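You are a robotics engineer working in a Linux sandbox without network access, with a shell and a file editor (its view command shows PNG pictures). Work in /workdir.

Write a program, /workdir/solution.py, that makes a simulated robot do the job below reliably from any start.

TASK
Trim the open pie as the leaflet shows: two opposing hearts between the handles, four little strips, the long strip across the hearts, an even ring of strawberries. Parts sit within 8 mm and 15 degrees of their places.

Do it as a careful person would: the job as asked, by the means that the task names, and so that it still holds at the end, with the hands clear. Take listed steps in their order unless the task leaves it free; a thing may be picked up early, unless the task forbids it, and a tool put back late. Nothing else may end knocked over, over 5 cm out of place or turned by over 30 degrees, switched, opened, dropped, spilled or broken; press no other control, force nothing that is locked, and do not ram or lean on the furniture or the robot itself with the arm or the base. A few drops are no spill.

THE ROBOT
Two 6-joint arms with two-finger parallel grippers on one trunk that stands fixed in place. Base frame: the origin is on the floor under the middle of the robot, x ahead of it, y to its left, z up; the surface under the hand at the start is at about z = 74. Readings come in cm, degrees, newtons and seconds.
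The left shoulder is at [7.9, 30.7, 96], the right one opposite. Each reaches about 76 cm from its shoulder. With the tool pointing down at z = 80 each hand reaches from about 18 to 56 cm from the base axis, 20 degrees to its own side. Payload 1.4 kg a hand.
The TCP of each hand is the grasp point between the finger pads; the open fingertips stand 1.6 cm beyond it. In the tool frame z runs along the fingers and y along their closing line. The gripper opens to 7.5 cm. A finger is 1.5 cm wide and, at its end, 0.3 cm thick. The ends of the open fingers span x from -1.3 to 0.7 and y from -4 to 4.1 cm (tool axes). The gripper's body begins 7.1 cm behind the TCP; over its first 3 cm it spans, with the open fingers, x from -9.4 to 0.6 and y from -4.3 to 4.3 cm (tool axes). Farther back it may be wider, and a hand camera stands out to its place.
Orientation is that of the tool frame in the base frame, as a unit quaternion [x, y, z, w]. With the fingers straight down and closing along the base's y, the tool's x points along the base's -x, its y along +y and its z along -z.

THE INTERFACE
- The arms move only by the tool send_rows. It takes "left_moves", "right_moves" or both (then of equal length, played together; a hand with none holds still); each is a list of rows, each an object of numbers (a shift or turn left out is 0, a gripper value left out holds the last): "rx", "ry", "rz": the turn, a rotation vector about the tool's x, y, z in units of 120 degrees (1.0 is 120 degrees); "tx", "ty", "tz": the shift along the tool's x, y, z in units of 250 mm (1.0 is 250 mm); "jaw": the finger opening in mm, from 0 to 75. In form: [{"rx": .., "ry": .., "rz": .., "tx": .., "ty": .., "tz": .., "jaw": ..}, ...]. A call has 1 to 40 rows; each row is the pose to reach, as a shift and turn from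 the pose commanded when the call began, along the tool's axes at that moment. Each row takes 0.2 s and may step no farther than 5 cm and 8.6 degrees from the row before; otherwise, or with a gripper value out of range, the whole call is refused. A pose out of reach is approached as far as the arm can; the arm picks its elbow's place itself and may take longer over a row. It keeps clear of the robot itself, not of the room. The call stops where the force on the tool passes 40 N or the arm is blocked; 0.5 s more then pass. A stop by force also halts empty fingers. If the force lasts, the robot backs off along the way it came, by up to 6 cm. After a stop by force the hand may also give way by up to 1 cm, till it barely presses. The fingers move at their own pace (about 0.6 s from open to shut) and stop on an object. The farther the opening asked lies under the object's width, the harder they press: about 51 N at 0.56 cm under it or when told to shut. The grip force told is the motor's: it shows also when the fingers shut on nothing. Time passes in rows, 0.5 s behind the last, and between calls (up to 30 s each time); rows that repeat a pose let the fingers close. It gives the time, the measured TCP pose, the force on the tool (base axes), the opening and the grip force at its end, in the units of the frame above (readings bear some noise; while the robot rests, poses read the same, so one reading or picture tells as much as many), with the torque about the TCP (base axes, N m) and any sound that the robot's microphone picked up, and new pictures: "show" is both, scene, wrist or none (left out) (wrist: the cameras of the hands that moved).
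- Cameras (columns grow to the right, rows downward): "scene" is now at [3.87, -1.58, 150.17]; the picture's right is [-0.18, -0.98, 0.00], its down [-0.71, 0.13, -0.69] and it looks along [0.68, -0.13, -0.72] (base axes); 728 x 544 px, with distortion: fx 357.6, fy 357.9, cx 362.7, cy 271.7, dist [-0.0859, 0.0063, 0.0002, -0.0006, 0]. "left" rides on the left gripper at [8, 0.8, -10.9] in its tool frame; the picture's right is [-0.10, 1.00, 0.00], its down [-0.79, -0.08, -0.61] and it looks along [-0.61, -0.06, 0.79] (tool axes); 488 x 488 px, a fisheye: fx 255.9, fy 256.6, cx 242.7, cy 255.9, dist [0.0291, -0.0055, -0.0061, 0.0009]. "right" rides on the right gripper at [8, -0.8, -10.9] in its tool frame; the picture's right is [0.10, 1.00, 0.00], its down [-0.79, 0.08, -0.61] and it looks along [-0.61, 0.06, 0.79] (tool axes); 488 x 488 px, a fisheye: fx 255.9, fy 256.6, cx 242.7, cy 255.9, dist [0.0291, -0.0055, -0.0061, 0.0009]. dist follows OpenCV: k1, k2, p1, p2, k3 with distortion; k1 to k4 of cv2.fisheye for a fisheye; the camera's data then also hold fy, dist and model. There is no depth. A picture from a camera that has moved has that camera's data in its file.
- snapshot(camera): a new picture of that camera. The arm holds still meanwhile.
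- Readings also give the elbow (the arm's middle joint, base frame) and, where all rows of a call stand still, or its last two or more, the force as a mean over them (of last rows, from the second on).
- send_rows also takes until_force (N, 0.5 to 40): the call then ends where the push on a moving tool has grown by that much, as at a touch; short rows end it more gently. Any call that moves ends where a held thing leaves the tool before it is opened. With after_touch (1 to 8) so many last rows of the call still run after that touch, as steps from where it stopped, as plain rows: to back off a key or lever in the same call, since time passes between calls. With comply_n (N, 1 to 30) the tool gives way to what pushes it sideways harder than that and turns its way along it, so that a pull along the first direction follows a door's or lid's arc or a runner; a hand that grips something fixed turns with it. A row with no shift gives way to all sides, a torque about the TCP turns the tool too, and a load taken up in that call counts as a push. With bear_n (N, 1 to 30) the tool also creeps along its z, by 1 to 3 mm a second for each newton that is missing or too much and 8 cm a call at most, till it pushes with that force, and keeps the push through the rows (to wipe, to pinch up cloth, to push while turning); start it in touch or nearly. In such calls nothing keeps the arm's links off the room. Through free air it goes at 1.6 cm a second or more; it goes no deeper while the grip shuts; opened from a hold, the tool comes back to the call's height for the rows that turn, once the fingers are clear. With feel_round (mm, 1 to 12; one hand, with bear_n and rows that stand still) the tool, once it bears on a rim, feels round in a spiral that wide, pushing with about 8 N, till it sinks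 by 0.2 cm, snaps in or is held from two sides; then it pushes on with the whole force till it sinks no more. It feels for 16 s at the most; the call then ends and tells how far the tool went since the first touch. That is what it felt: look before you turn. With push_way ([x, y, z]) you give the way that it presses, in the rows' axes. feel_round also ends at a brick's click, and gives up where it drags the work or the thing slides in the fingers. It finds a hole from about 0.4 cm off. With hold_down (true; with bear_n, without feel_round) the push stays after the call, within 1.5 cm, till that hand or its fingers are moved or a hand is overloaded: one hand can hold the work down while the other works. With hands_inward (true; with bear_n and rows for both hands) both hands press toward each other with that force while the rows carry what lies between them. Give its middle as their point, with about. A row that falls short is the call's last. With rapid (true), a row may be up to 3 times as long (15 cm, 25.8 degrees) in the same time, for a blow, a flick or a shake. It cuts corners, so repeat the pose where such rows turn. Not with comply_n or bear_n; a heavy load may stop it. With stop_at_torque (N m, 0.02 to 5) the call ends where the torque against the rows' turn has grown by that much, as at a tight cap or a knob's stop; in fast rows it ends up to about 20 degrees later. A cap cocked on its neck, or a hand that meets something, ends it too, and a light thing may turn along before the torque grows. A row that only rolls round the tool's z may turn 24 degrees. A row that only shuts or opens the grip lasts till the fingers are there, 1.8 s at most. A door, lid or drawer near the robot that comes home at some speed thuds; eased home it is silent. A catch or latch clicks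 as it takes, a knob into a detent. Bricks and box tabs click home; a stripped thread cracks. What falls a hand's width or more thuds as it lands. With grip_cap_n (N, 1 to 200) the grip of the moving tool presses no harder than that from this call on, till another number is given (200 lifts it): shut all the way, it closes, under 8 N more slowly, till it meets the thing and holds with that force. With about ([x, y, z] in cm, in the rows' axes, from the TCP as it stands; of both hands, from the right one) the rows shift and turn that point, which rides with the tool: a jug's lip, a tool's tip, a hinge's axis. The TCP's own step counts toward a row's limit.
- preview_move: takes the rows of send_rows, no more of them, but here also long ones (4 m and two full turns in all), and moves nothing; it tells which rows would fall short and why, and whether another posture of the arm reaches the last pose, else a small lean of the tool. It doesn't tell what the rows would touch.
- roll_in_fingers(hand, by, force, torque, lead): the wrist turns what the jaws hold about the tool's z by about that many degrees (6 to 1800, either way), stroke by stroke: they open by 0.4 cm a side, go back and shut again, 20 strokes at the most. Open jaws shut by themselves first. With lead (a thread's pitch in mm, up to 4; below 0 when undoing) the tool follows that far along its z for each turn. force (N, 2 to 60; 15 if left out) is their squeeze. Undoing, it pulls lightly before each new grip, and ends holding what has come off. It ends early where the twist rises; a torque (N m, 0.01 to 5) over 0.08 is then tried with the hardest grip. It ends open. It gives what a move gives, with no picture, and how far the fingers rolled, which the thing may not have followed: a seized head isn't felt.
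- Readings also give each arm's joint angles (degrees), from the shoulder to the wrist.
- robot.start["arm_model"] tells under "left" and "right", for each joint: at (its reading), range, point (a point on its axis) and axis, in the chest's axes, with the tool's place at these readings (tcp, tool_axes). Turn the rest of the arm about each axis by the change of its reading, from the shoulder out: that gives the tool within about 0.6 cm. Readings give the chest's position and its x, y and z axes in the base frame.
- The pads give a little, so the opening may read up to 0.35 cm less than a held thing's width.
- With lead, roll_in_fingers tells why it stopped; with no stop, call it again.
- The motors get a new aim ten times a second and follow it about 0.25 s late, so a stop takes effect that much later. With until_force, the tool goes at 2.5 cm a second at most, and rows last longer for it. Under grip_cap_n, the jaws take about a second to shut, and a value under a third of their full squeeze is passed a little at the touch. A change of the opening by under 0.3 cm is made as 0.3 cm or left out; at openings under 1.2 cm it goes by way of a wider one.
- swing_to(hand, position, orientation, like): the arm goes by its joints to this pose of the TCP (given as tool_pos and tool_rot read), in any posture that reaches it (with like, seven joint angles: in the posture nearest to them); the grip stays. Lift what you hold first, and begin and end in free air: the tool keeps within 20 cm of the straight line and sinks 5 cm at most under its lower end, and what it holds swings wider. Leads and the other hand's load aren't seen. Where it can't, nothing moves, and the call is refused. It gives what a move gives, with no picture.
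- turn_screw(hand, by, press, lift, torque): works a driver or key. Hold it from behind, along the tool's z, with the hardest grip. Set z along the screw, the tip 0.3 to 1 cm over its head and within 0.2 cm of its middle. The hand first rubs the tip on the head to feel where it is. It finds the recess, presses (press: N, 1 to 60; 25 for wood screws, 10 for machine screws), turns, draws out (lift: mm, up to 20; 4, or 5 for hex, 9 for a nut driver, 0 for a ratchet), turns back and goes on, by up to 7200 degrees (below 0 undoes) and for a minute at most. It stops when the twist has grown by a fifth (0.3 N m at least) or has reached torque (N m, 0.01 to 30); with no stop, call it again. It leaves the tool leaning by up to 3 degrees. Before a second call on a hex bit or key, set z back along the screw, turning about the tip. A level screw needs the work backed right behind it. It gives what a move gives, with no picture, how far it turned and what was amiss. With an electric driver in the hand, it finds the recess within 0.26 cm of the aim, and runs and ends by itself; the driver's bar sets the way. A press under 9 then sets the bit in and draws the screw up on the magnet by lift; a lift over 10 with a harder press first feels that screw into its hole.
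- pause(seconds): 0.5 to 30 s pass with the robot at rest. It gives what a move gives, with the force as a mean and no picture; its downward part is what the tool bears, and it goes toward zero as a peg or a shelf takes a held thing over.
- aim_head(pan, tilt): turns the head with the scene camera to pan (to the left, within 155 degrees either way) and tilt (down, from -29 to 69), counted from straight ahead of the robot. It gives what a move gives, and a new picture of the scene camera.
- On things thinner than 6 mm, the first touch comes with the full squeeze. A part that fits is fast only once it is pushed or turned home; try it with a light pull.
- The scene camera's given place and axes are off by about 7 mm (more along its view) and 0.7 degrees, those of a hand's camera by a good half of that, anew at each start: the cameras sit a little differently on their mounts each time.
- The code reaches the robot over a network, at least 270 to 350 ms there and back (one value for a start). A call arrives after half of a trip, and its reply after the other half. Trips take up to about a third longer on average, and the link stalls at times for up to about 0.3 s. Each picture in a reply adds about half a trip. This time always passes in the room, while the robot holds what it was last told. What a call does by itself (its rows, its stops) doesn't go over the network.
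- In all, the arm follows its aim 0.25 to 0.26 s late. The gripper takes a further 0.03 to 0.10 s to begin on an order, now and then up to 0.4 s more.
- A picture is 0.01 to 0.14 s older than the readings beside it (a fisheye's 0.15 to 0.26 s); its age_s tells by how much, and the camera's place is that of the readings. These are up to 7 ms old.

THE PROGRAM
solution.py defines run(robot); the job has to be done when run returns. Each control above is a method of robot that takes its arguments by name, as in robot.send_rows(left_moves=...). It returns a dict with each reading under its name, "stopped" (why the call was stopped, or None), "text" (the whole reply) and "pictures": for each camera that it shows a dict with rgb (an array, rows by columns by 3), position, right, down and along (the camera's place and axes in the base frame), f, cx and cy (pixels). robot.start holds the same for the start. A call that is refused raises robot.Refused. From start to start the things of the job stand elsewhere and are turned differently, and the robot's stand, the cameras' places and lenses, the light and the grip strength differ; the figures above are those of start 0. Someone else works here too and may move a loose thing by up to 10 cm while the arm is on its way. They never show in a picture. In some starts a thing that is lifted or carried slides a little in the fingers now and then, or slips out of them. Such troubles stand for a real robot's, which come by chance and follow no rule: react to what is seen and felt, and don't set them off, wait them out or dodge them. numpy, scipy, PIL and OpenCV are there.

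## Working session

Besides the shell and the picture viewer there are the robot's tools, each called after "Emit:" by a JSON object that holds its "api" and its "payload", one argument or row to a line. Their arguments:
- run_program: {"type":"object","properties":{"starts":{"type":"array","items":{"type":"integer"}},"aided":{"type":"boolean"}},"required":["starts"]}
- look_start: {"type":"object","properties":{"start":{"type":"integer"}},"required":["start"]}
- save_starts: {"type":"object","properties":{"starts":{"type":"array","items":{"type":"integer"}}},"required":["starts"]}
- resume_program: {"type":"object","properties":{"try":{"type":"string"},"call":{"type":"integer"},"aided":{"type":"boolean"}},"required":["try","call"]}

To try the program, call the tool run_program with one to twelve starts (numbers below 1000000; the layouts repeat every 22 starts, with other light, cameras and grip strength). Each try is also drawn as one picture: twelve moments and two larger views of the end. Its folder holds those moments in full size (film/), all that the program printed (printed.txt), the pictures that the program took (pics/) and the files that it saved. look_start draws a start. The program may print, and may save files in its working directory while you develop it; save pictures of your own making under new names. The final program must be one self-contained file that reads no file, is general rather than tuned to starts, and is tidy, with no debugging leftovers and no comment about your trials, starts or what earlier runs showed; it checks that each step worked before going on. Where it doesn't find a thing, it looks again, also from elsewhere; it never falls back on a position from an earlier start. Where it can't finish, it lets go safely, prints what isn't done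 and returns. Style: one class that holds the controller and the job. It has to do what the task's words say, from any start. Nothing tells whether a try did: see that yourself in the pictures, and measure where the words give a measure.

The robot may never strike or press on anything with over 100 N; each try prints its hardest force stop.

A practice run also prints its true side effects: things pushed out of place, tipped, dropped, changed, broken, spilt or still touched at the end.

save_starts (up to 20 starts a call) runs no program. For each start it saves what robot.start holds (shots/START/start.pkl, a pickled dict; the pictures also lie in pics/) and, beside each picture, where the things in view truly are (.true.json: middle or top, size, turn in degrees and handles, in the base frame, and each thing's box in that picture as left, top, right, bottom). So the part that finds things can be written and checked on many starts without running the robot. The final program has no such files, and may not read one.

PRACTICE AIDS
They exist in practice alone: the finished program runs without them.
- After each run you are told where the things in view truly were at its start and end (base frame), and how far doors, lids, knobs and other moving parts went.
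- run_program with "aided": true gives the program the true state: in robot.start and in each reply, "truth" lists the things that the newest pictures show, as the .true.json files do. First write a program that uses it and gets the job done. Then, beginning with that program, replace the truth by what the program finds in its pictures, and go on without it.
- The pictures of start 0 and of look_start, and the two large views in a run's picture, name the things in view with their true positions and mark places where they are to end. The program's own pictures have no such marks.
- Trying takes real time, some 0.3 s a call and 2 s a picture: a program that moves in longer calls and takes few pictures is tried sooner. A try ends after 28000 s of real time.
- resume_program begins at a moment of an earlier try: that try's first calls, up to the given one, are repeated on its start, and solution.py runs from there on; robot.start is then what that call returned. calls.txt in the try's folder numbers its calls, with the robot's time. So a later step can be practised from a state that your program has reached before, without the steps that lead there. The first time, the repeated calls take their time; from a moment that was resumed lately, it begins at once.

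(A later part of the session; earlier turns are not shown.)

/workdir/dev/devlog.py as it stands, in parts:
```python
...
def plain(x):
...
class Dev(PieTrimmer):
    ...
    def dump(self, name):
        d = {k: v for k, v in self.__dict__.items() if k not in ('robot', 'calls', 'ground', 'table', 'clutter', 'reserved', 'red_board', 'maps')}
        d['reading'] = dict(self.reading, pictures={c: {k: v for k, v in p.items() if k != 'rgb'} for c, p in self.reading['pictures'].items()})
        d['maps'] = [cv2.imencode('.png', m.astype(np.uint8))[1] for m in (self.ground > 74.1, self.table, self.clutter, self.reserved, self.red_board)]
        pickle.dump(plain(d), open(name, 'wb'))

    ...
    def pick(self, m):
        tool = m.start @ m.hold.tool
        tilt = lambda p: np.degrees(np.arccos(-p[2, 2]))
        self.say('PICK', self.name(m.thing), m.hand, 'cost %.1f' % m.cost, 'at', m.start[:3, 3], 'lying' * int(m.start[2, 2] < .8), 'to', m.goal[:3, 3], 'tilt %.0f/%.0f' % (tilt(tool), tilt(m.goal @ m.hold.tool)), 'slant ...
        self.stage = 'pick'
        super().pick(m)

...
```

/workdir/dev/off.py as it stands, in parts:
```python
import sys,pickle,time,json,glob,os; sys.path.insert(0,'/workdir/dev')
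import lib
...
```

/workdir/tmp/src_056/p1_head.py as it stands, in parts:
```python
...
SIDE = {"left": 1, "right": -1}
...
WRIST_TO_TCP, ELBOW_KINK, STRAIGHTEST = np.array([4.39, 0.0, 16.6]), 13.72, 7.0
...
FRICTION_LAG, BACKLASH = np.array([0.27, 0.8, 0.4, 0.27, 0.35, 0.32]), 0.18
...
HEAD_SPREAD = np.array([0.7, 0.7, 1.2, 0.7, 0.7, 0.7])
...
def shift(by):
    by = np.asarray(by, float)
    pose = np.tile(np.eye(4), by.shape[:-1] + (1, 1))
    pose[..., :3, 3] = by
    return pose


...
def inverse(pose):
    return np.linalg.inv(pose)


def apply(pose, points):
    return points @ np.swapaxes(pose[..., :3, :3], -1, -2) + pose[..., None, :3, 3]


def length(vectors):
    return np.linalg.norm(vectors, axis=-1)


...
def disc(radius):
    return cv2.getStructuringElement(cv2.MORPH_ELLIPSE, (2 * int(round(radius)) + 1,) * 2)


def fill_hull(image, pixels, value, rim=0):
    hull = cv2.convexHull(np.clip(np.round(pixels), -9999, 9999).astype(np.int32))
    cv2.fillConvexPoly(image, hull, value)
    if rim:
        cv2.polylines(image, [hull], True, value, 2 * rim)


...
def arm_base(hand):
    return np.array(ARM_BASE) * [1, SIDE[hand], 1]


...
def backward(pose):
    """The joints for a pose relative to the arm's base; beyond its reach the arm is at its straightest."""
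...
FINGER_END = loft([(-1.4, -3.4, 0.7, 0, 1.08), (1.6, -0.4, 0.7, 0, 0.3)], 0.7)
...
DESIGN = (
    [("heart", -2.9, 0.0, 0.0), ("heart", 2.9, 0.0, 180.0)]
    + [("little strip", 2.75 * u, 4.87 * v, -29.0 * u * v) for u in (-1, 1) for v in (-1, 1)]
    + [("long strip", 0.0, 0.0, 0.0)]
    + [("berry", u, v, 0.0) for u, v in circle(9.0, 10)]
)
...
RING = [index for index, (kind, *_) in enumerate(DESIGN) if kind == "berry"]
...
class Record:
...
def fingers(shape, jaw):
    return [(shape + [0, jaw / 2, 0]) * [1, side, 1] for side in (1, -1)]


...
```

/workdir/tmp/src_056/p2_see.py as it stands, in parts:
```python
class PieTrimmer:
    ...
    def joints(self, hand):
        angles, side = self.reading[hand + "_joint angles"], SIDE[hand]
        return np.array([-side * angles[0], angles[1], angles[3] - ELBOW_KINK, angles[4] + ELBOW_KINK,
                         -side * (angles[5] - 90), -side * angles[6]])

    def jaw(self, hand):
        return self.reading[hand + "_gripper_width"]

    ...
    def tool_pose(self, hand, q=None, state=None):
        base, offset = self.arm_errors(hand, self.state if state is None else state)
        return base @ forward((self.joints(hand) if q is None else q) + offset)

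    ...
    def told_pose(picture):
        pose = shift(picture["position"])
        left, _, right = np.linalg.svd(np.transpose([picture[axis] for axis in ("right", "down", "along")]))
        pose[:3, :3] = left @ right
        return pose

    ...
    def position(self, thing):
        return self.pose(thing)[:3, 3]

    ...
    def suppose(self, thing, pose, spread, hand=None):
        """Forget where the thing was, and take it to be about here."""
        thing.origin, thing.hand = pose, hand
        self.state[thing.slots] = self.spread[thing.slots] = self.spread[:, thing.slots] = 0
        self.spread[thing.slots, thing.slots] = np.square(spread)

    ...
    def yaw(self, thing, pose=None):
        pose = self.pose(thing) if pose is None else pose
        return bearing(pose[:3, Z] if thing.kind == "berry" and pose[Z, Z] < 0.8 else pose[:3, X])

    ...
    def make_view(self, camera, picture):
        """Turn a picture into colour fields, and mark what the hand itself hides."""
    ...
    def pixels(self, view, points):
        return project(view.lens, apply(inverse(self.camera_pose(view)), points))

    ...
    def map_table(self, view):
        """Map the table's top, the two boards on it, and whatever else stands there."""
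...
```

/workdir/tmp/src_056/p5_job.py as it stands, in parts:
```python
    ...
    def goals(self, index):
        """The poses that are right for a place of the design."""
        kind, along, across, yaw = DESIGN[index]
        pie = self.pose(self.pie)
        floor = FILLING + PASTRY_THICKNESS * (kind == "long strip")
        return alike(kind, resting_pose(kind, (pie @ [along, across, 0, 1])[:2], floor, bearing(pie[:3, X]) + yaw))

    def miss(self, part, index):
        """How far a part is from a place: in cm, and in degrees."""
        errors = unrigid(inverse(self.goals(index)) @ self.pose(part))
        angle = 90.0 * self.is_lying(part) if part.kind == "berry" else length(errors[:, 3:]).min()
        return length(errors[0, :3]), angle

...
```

```bash
cd /workdir && cat > dev/replay.py <<'EOF'
import sys; sys.path.insert(0,'/workdir/dev')
from off import *
from scipy.optimize import least_squares
def pics(run):
    return sorted(((int(os.path.basename(f).split('_')[0]),f.split('_')[-1][:-4],f) for f in glob.glob('/workdir/runs/%s/pics/*.png'%run)))
def load(f):
    p=json.load(open(f[:-3]+'json')); p['rgb']=cv2.imread(f)[:,:,::-1].copy(); return p
def angles(hand,q):
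    s=SIDE[hand]; return [-s*q[0],q[1],0,q[2]+ELBOW_KINK,q[3]-ELBOW_KINK,90-s*q[4],-s*q[5]]
def view_of(c,cam,f):
    p=load(f)
    if cam=='scene':
        c.spread[c.head,c.head]+=(0.15*HEAD_SPREAD)**2
        return c.make_view(cam,p)
    arm=c.arms[cam]; before=c.joints(cam)[0]
    q=backward(inverse(shift(arm_base(cam)))@c.told_pose(p)@inverse(arm.mount))
    c.reading[cam+'_joint angles']=angles(cam,q); arm.lean=np.clip(arm.lean+(q[0]-before)/BACKLASH,-1,1)
    v=c.make_view(cam,p); best=[]
    for jaw in np.arange(1.0,7.6,0.1):
        tool=c.tool_pose(cam); m=np.zeros_like(v.hidden)
        for s in fingers(FINGER_END,jaw): fill_hull(m,c.pixels(v,apply(tool,s)),1)
        rim=cv2.dilate(m,disc(3))-m; d=v.fields['dark']
        best.append((d[m>0].mean()-d[rim>0].mean(),jaw))
    c.reading[cam+'_gripper_width']=max(best)[1]
    return v
def fresh(start):
    s=pickle.load(open('/workdir/shots/%d/start.pkl'%start,'rb'))
    return PieTrimmer(Record(start=s))
def name(c,t): return 'pie' if t is c.pie else '%s%d'%(t.kind[:2],c.parts.index(t))
def study(c,n,cam,f,quiet=False):
    v=view_of(c,cam,f); L=(c.pie,*c.parts); before=[t.lost for t in L]; P=[None if t.origin is None else c.position(t) for t in L]
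    c.study(v)
    ch=[('-' if t.lost else '+')+name(c,t)+('' if t.lost else str(c.position(t).round(1))) for t,b in zip(L,before) if t.lost!=b]
    ch+=['~%s%.1f'%(name(c,t),length(c.position(t)-p)) for t,p,b in zip(L,P,before) if p is not None and not b and length(c.position(t)-p)>.4]
    if not quiet: print(n,cam,'jaw %.1f'%(c.jaw(cam) if cam!='scene' else 0),'pie'*(c.pie.seen==c.looks),'seen',''.join('x' if t.seen==c.looks else '-' if t.lost else '.' for t in c.parts[:7]),'miss',*['%.2f/%.0f'%min(c.miss(t,i) for i in range(7) if DESIGN[i][0]==t.kind) for t in (c.parts[0],c.parts[1],c.parts[6]) if t.origin is not None],*ch)
    return v
EOF
cat > tmp/r219.py <<'EOF'
import sys; sys.path.insert(0,'/workdir/dev')
from replay import *
c=fresh(219); P=pics('056_start219')
for n,cam,f in P:
    if n==0: continue
    if n<=27:
        if n==3: c.map_table(view_of(c,cam,f))
        v=study(c,n,cam,f,True)
        if n==27: c.map_table(v)
    if n==94:
        c.pie.lost=True; study(c,n,cam,f,True); print('pie',c.position(c.pie),c.yaw(c.pie))
    if n in (96,97): study(c,n,cam,f,True)
for i in range(7):
    c.suppose(c.parts[i],c.goals(i)[0],[.15,.15,.08,.5,.5,2]); c.parts[i].lost=False; c.parts[i].place=i
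print([(name(c,t),c.position(t).round(1),t.lost) for t in c.parts[7:]])
print([(i,c.goals(i)[0,:2,3].round(1)) for i in RING])
pickle.dump(c,open('/workdir/tmp/c219.pkl','wb')) if 0 else None
import copy
state=plain({k:v for k,v in c.__dict__.items() if k!='robot'}); pickle.dump(state,open('/workdir/tmp/c219.pkl','wb'))
EOF
ls shots/219 2>/dev/null
```

```text
pics
start.pkl
```

```bash
cd /workdir && python tmp/r219.py 2>&1 | sed 's/array//g' | tail -8; python - <<'EOF'
import cv2,glob,numpy as np
d='runs/056_start219/pics/'
names=['232_left','249_right','265_right','284_right','299_right','315_right','360_right','361_right','398_right','407_right','408_right','728_left','729_left','730_left','736_left']
T=[]
for n in names:
    t=cv2.resize(cv2.imread(d+n+'.png')[20:420,44:444],(300,300)); cv2.putText(t,n,(5,20),0,0.6,(0,255,255),2); T.append(t)
cv2.imwrite('tmp/v.png',np.vstack([np.hstack(T[i:i+5]) for i in range(0,15,5)]))
EOF
```

```text
pie [46.39 -4.51 74.  ] 90.38496432704525
[('be7', ([ 41.5, -47.2,  75.7]), False), ('be8', ([ 54.6, -39.5,  76.5]), False), ('be9', ([ 40.1, -31.4,  75.7]), False), ('be10', ([ 67.4, -31.2,  75.7]), False), ('be11', ([ 34.5, -26.5,  75.7]), False), ('be12', ([ 59.8, -47.3,  76.5]), False), ('be13', ([ 61.4, -40.9,  76.5]), False), ('be14', ([ 72.3, -26.7,  75.7]), False), ('be15', ([ 42.4, -25.5,  75.7]), False), ('be16', ([ 59.5, -57.3,  75.7]), False)]
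[(7, ([46.3,  4.5])), (8, ([41. ,  2.7])), (9, ([37.8, -1.8])), (10, ([37.8, -7.3])), (11, ([ 41.2, -11.8])), (12, ([ 46.5, -13.5])), (13, ([ 51.7, -11.7])), (14, ([55. , -7.2])), (15, ([54.9, -1.6])), (16, ([51.6,  2.8]))]
```

View /workdir/tmp/v.png

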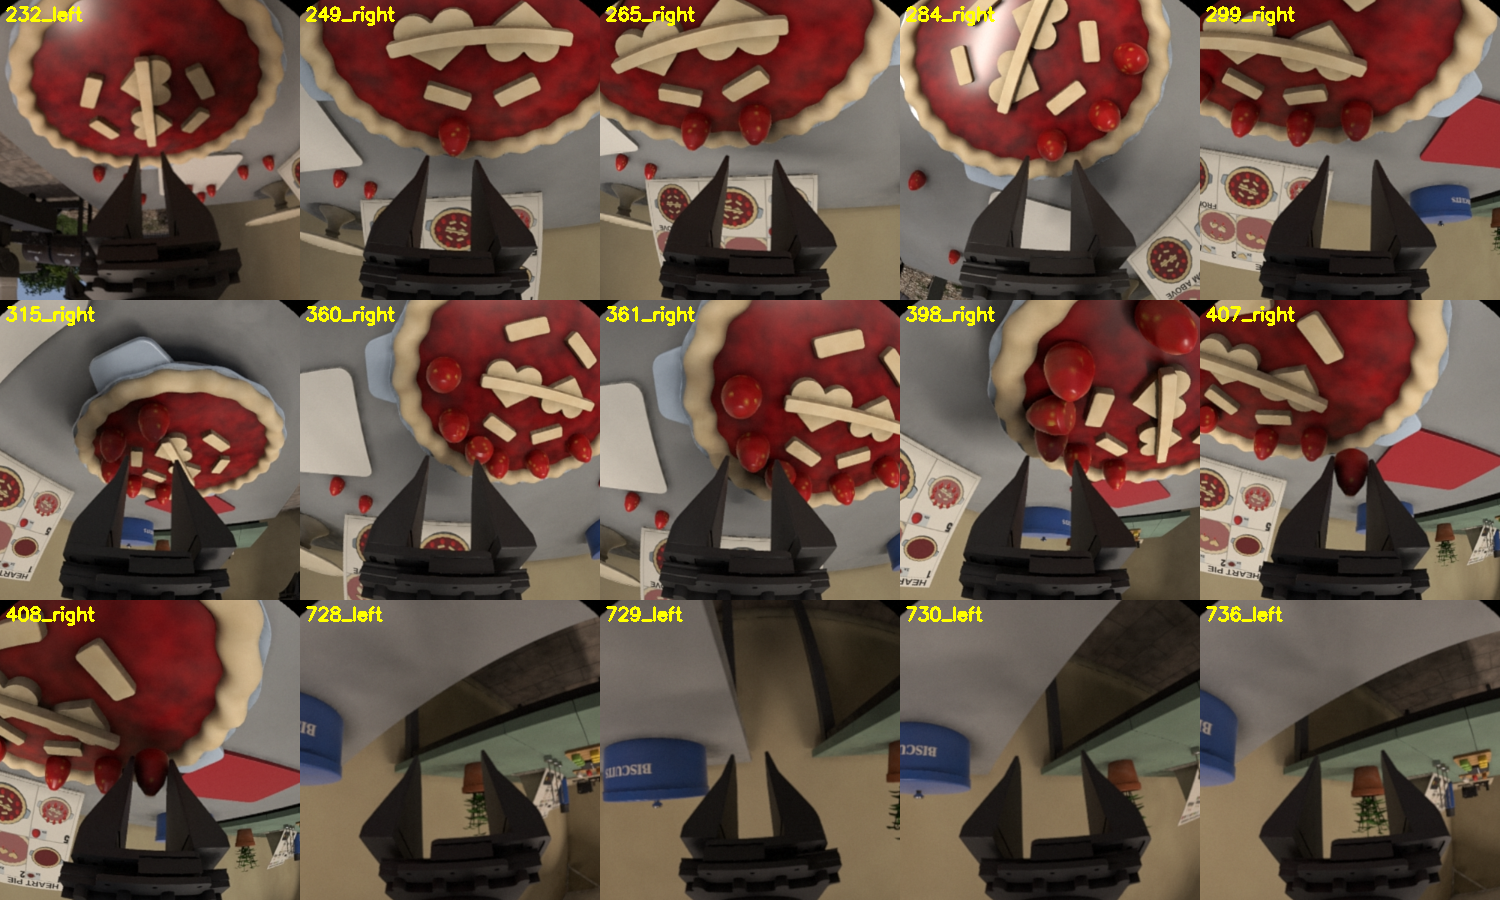

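```bash
cd /workdir && ls && wc -l src/* solution.py && cmp solution.py tmp/final_056.py && echo same && cat tmp/chk051.py | head -60 && ls runs | grep '^056'
```

```text
dev
pics
runs
shots
solution.py
src
start0
tmp
   426 src/p1_head.py
   479 src/p2_see.py
   248 src/p3_move.py
   137 src/p4_plan.py
   396 src/p5_job.py
  1686 solution.py
  3372 total
same
import numpy as np
# hearts(2), little(4), long(1): x,y,yaw ; berries(9): x,y
D={
212:("59.9 -7.9 90 60.0 -2.1 -88 55.2 -2.2 -119 55.2 -7.7 119 64.7 -7.7 -119 64.6 -2.0 118 60.0 -4.9 -90","51.5 -7.6 68.6 -2.1 60.0 4.2 54.4 2.0 65.4 2.3 65.5 -12.2 54.9 -12.2 68.6 -7.6 60.1 -13.8"),
213:("59.7 -8.1 92 59.4 -2.1 -87 54.7 -2.5 63 54.8 -8.2 -59 64.3 -2.3 -59 64.5 -7.7 -117 59.6 -5.3 -88","50.8 -2.6 67.8 -1.9 51.3 -8.2 54.2 2.0 59.5 3.9 68.2 -7.4 59.8 -14.0 64.7 2.5 54.5 -12.5"),
214:("59.9 -18.1 91 60.0 -12.4 -89 55.2 -12.5 62 55.1 -18.0 -60 64.7 -12.4 -60 64.7 -17.9 -118 59.6 -15.2 90","51.5 -18.0 51.5 -12.5 68.7 -17.8 59.7 -6.2 65.5 -22.1 54.6 -7.8 68.6 -12.2 54.8 -22.5 60.0 -24.2"),
215:("60.0 -2.2 -89 59.9 -7.8 91 55.1 -2.4 -117 55.2 -7.7 -60 64.7 -2.1 -60 65.0 -7.6 -118 59.9 -4.9 -89","65.3 -12.1 60.2 -14.0 59.8 4.1 68.7 -2.0 54.8 -12.2 65.0 2.3 51.5 -2.4 55.0 2.1 52.0 -7.9"),
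216:("60.1 2.4 -90 59.9 -3.3 90 55.2 -3.0 -62 55.3 2.7 -120 64.8 -2.9 -120 65.0 2.2 119 59.9 -0.3 -91","65.5 7.0 51.3 -2.8 65.4 -7.6 68.6 -3.0 51.8 2.4 60.2 8.9 54.6 -7.4 68.2 2.0 59.9 -9.1"),
217:("59.8 -8.2 90 59.9 -2.3 -90 54.9 -2.6 -118 54.9 -8.1 119 64.5 -8.0 -118 64.6 -2.5 -61 59.8 -5.2 -90","59.9 -14.1 59.7 4.0 54.7 -12.5 51.2 -2.4 65.0 -12.6 68.6 -2.5 65.0 1.8 54.5 1.9 51.5 -8.2"),
218:("59.5 -12.1 -90 59.5 -17.9 91 54.5 -12.4 -119 54.7 -17.9 -60 64.2 -12.3 -60 64.2 -17.7 -118 59.4 -15.1 91","64.9 -22.3 68.1 -12.0 59.6 -24.0 59.5 -6.2 68.0 -17.8 54.3 -22.1 64.7 -7.5 51.0 -17.7 54.1 -7.8"),
219:("60.0 -2.2 -89 60.2 -8.1 92 55.2 -2.5 62 55.1 -8.1 -59 65.0 -2.4 -60 64.7 -7.7 62 59.9 -5.0 -89","51.6 -8.1 68.6 -7.6 51.8 -2.6 54.9 2.0 64.9 2.2 60.3 -14.1 65.5 -12.2 68.5 -2.1 54.9 -12.6"),
220:("59.5 -18.2 91 59.8 -12.7 -90 54.7 -12.7 -120 54.8 -18.2 -61 64.5 -12.7 -61 64.4 -18.2 -118 59.7 -15.4 90","54.7 -22.8 64.8 -8.2 51.2 -18.3 68.3 -12.5 65.2 -23.0 59.7 -24.3 59.7 -6.5 51.1 -12.8 68.4 -18.2"),
221:("59.7 -12.3 -90 59.7 -18.3 91 54.8 -12.6 -119 54.8 -18.0 -61 64.5 -18.0 61 64.6 -12.7 118 59.6 -15.3 -90","51.1 -17.9 54.3 -7.7 64.8 -22.5 54.2 -22.5 65.1 -7.8 59.7 -6.0 59.6 -24.1 68.2 -18.1 51.2 -12.2"),
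230:("64.0 -13.7 85 64.7 -7.8 -94 59.3 -13.0 114 59.9 -7.5 -125 68.8 -13.9 55 69.6 -8.4 113 64.3 -10.7 -97","55.6 -12.6 59.8 -3.0 58.6 -17.2 70.2 -3.9 68.8 -18.5 65.4 -2.0 63.3 -19.9 72.4 -14.5 73.3 -8.8"),
231:("65.0 -2.0 -88 65.1 -7.8 91 60.1 -2.4 -117 60.4 -7.7 -59 69.6 -2.1 -60 69.9 -7.6 63 64.9 -5.1 -88","65.3 -13.8 56.2 -7.6 73.3 -1.7 56.2 -2.4 60.0 -12.2 73.6 -7.3 70.1 2.4 59.2 2.4 64.9 4.1"),
}
from scipy.optimize import least_squares
des=[(-2.9,0,0),(2.9,0,180)]+[(2.75*u,4.87*v,-29*u*v) for u in(-1,1) for v in(-1,1)]+[(0,0,0)]+[(9*np.cos(a),9*np.sin(a),0) for a in np.arange(10)*np.pi/5]
des=np.array(des,float)
for s,(a,b) in D.items():
    a=np.array(a.split(),float).reshape(-1,3); b=np.array(b.split(),float).reshape(-1,2)
    P=np.vstack([a[:,:2],b])
    def place(p):
        c,sn=np.cos(np.radians(p[2])),np.sin(np.radians(p[2])); return des[:,:2]@np.array([[c,sn],[-sn,c]])+p[:2]
    p=np.r_[a[6,:2],-90.]; idx=np.argmin(np.linalg.norm(P[:,None]-place(p),axis=-1),1)
    p=least_squares(lambda p:(P-place(p)[idx]).ravel(),p).x
    e=np.linalg.norm(P-place(p)[idx],axis=1)
    ang=[((a[i,2]-p[2]-des[idx[i],2])+m/2)%m-m/2 for i,m in enumerate([360,360]+[180]*5)]
    miss=[i for i in range(17) if i not in idx]
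    print(s,'fit',p.round(1),'distinct',len(set(idx)),'max pastry %.2f berry %.2f ang %.1f'%(e[:7].max(),e[7:].max(),np.abs(ang).max()),'unlisted place',place(p)[miss].round(1))
056_start219
056_start301
056_start303
056_start305
056_start307
056_start309
056_start311
056_start314
056_start316
056_start318
056_start320
056_start322
```

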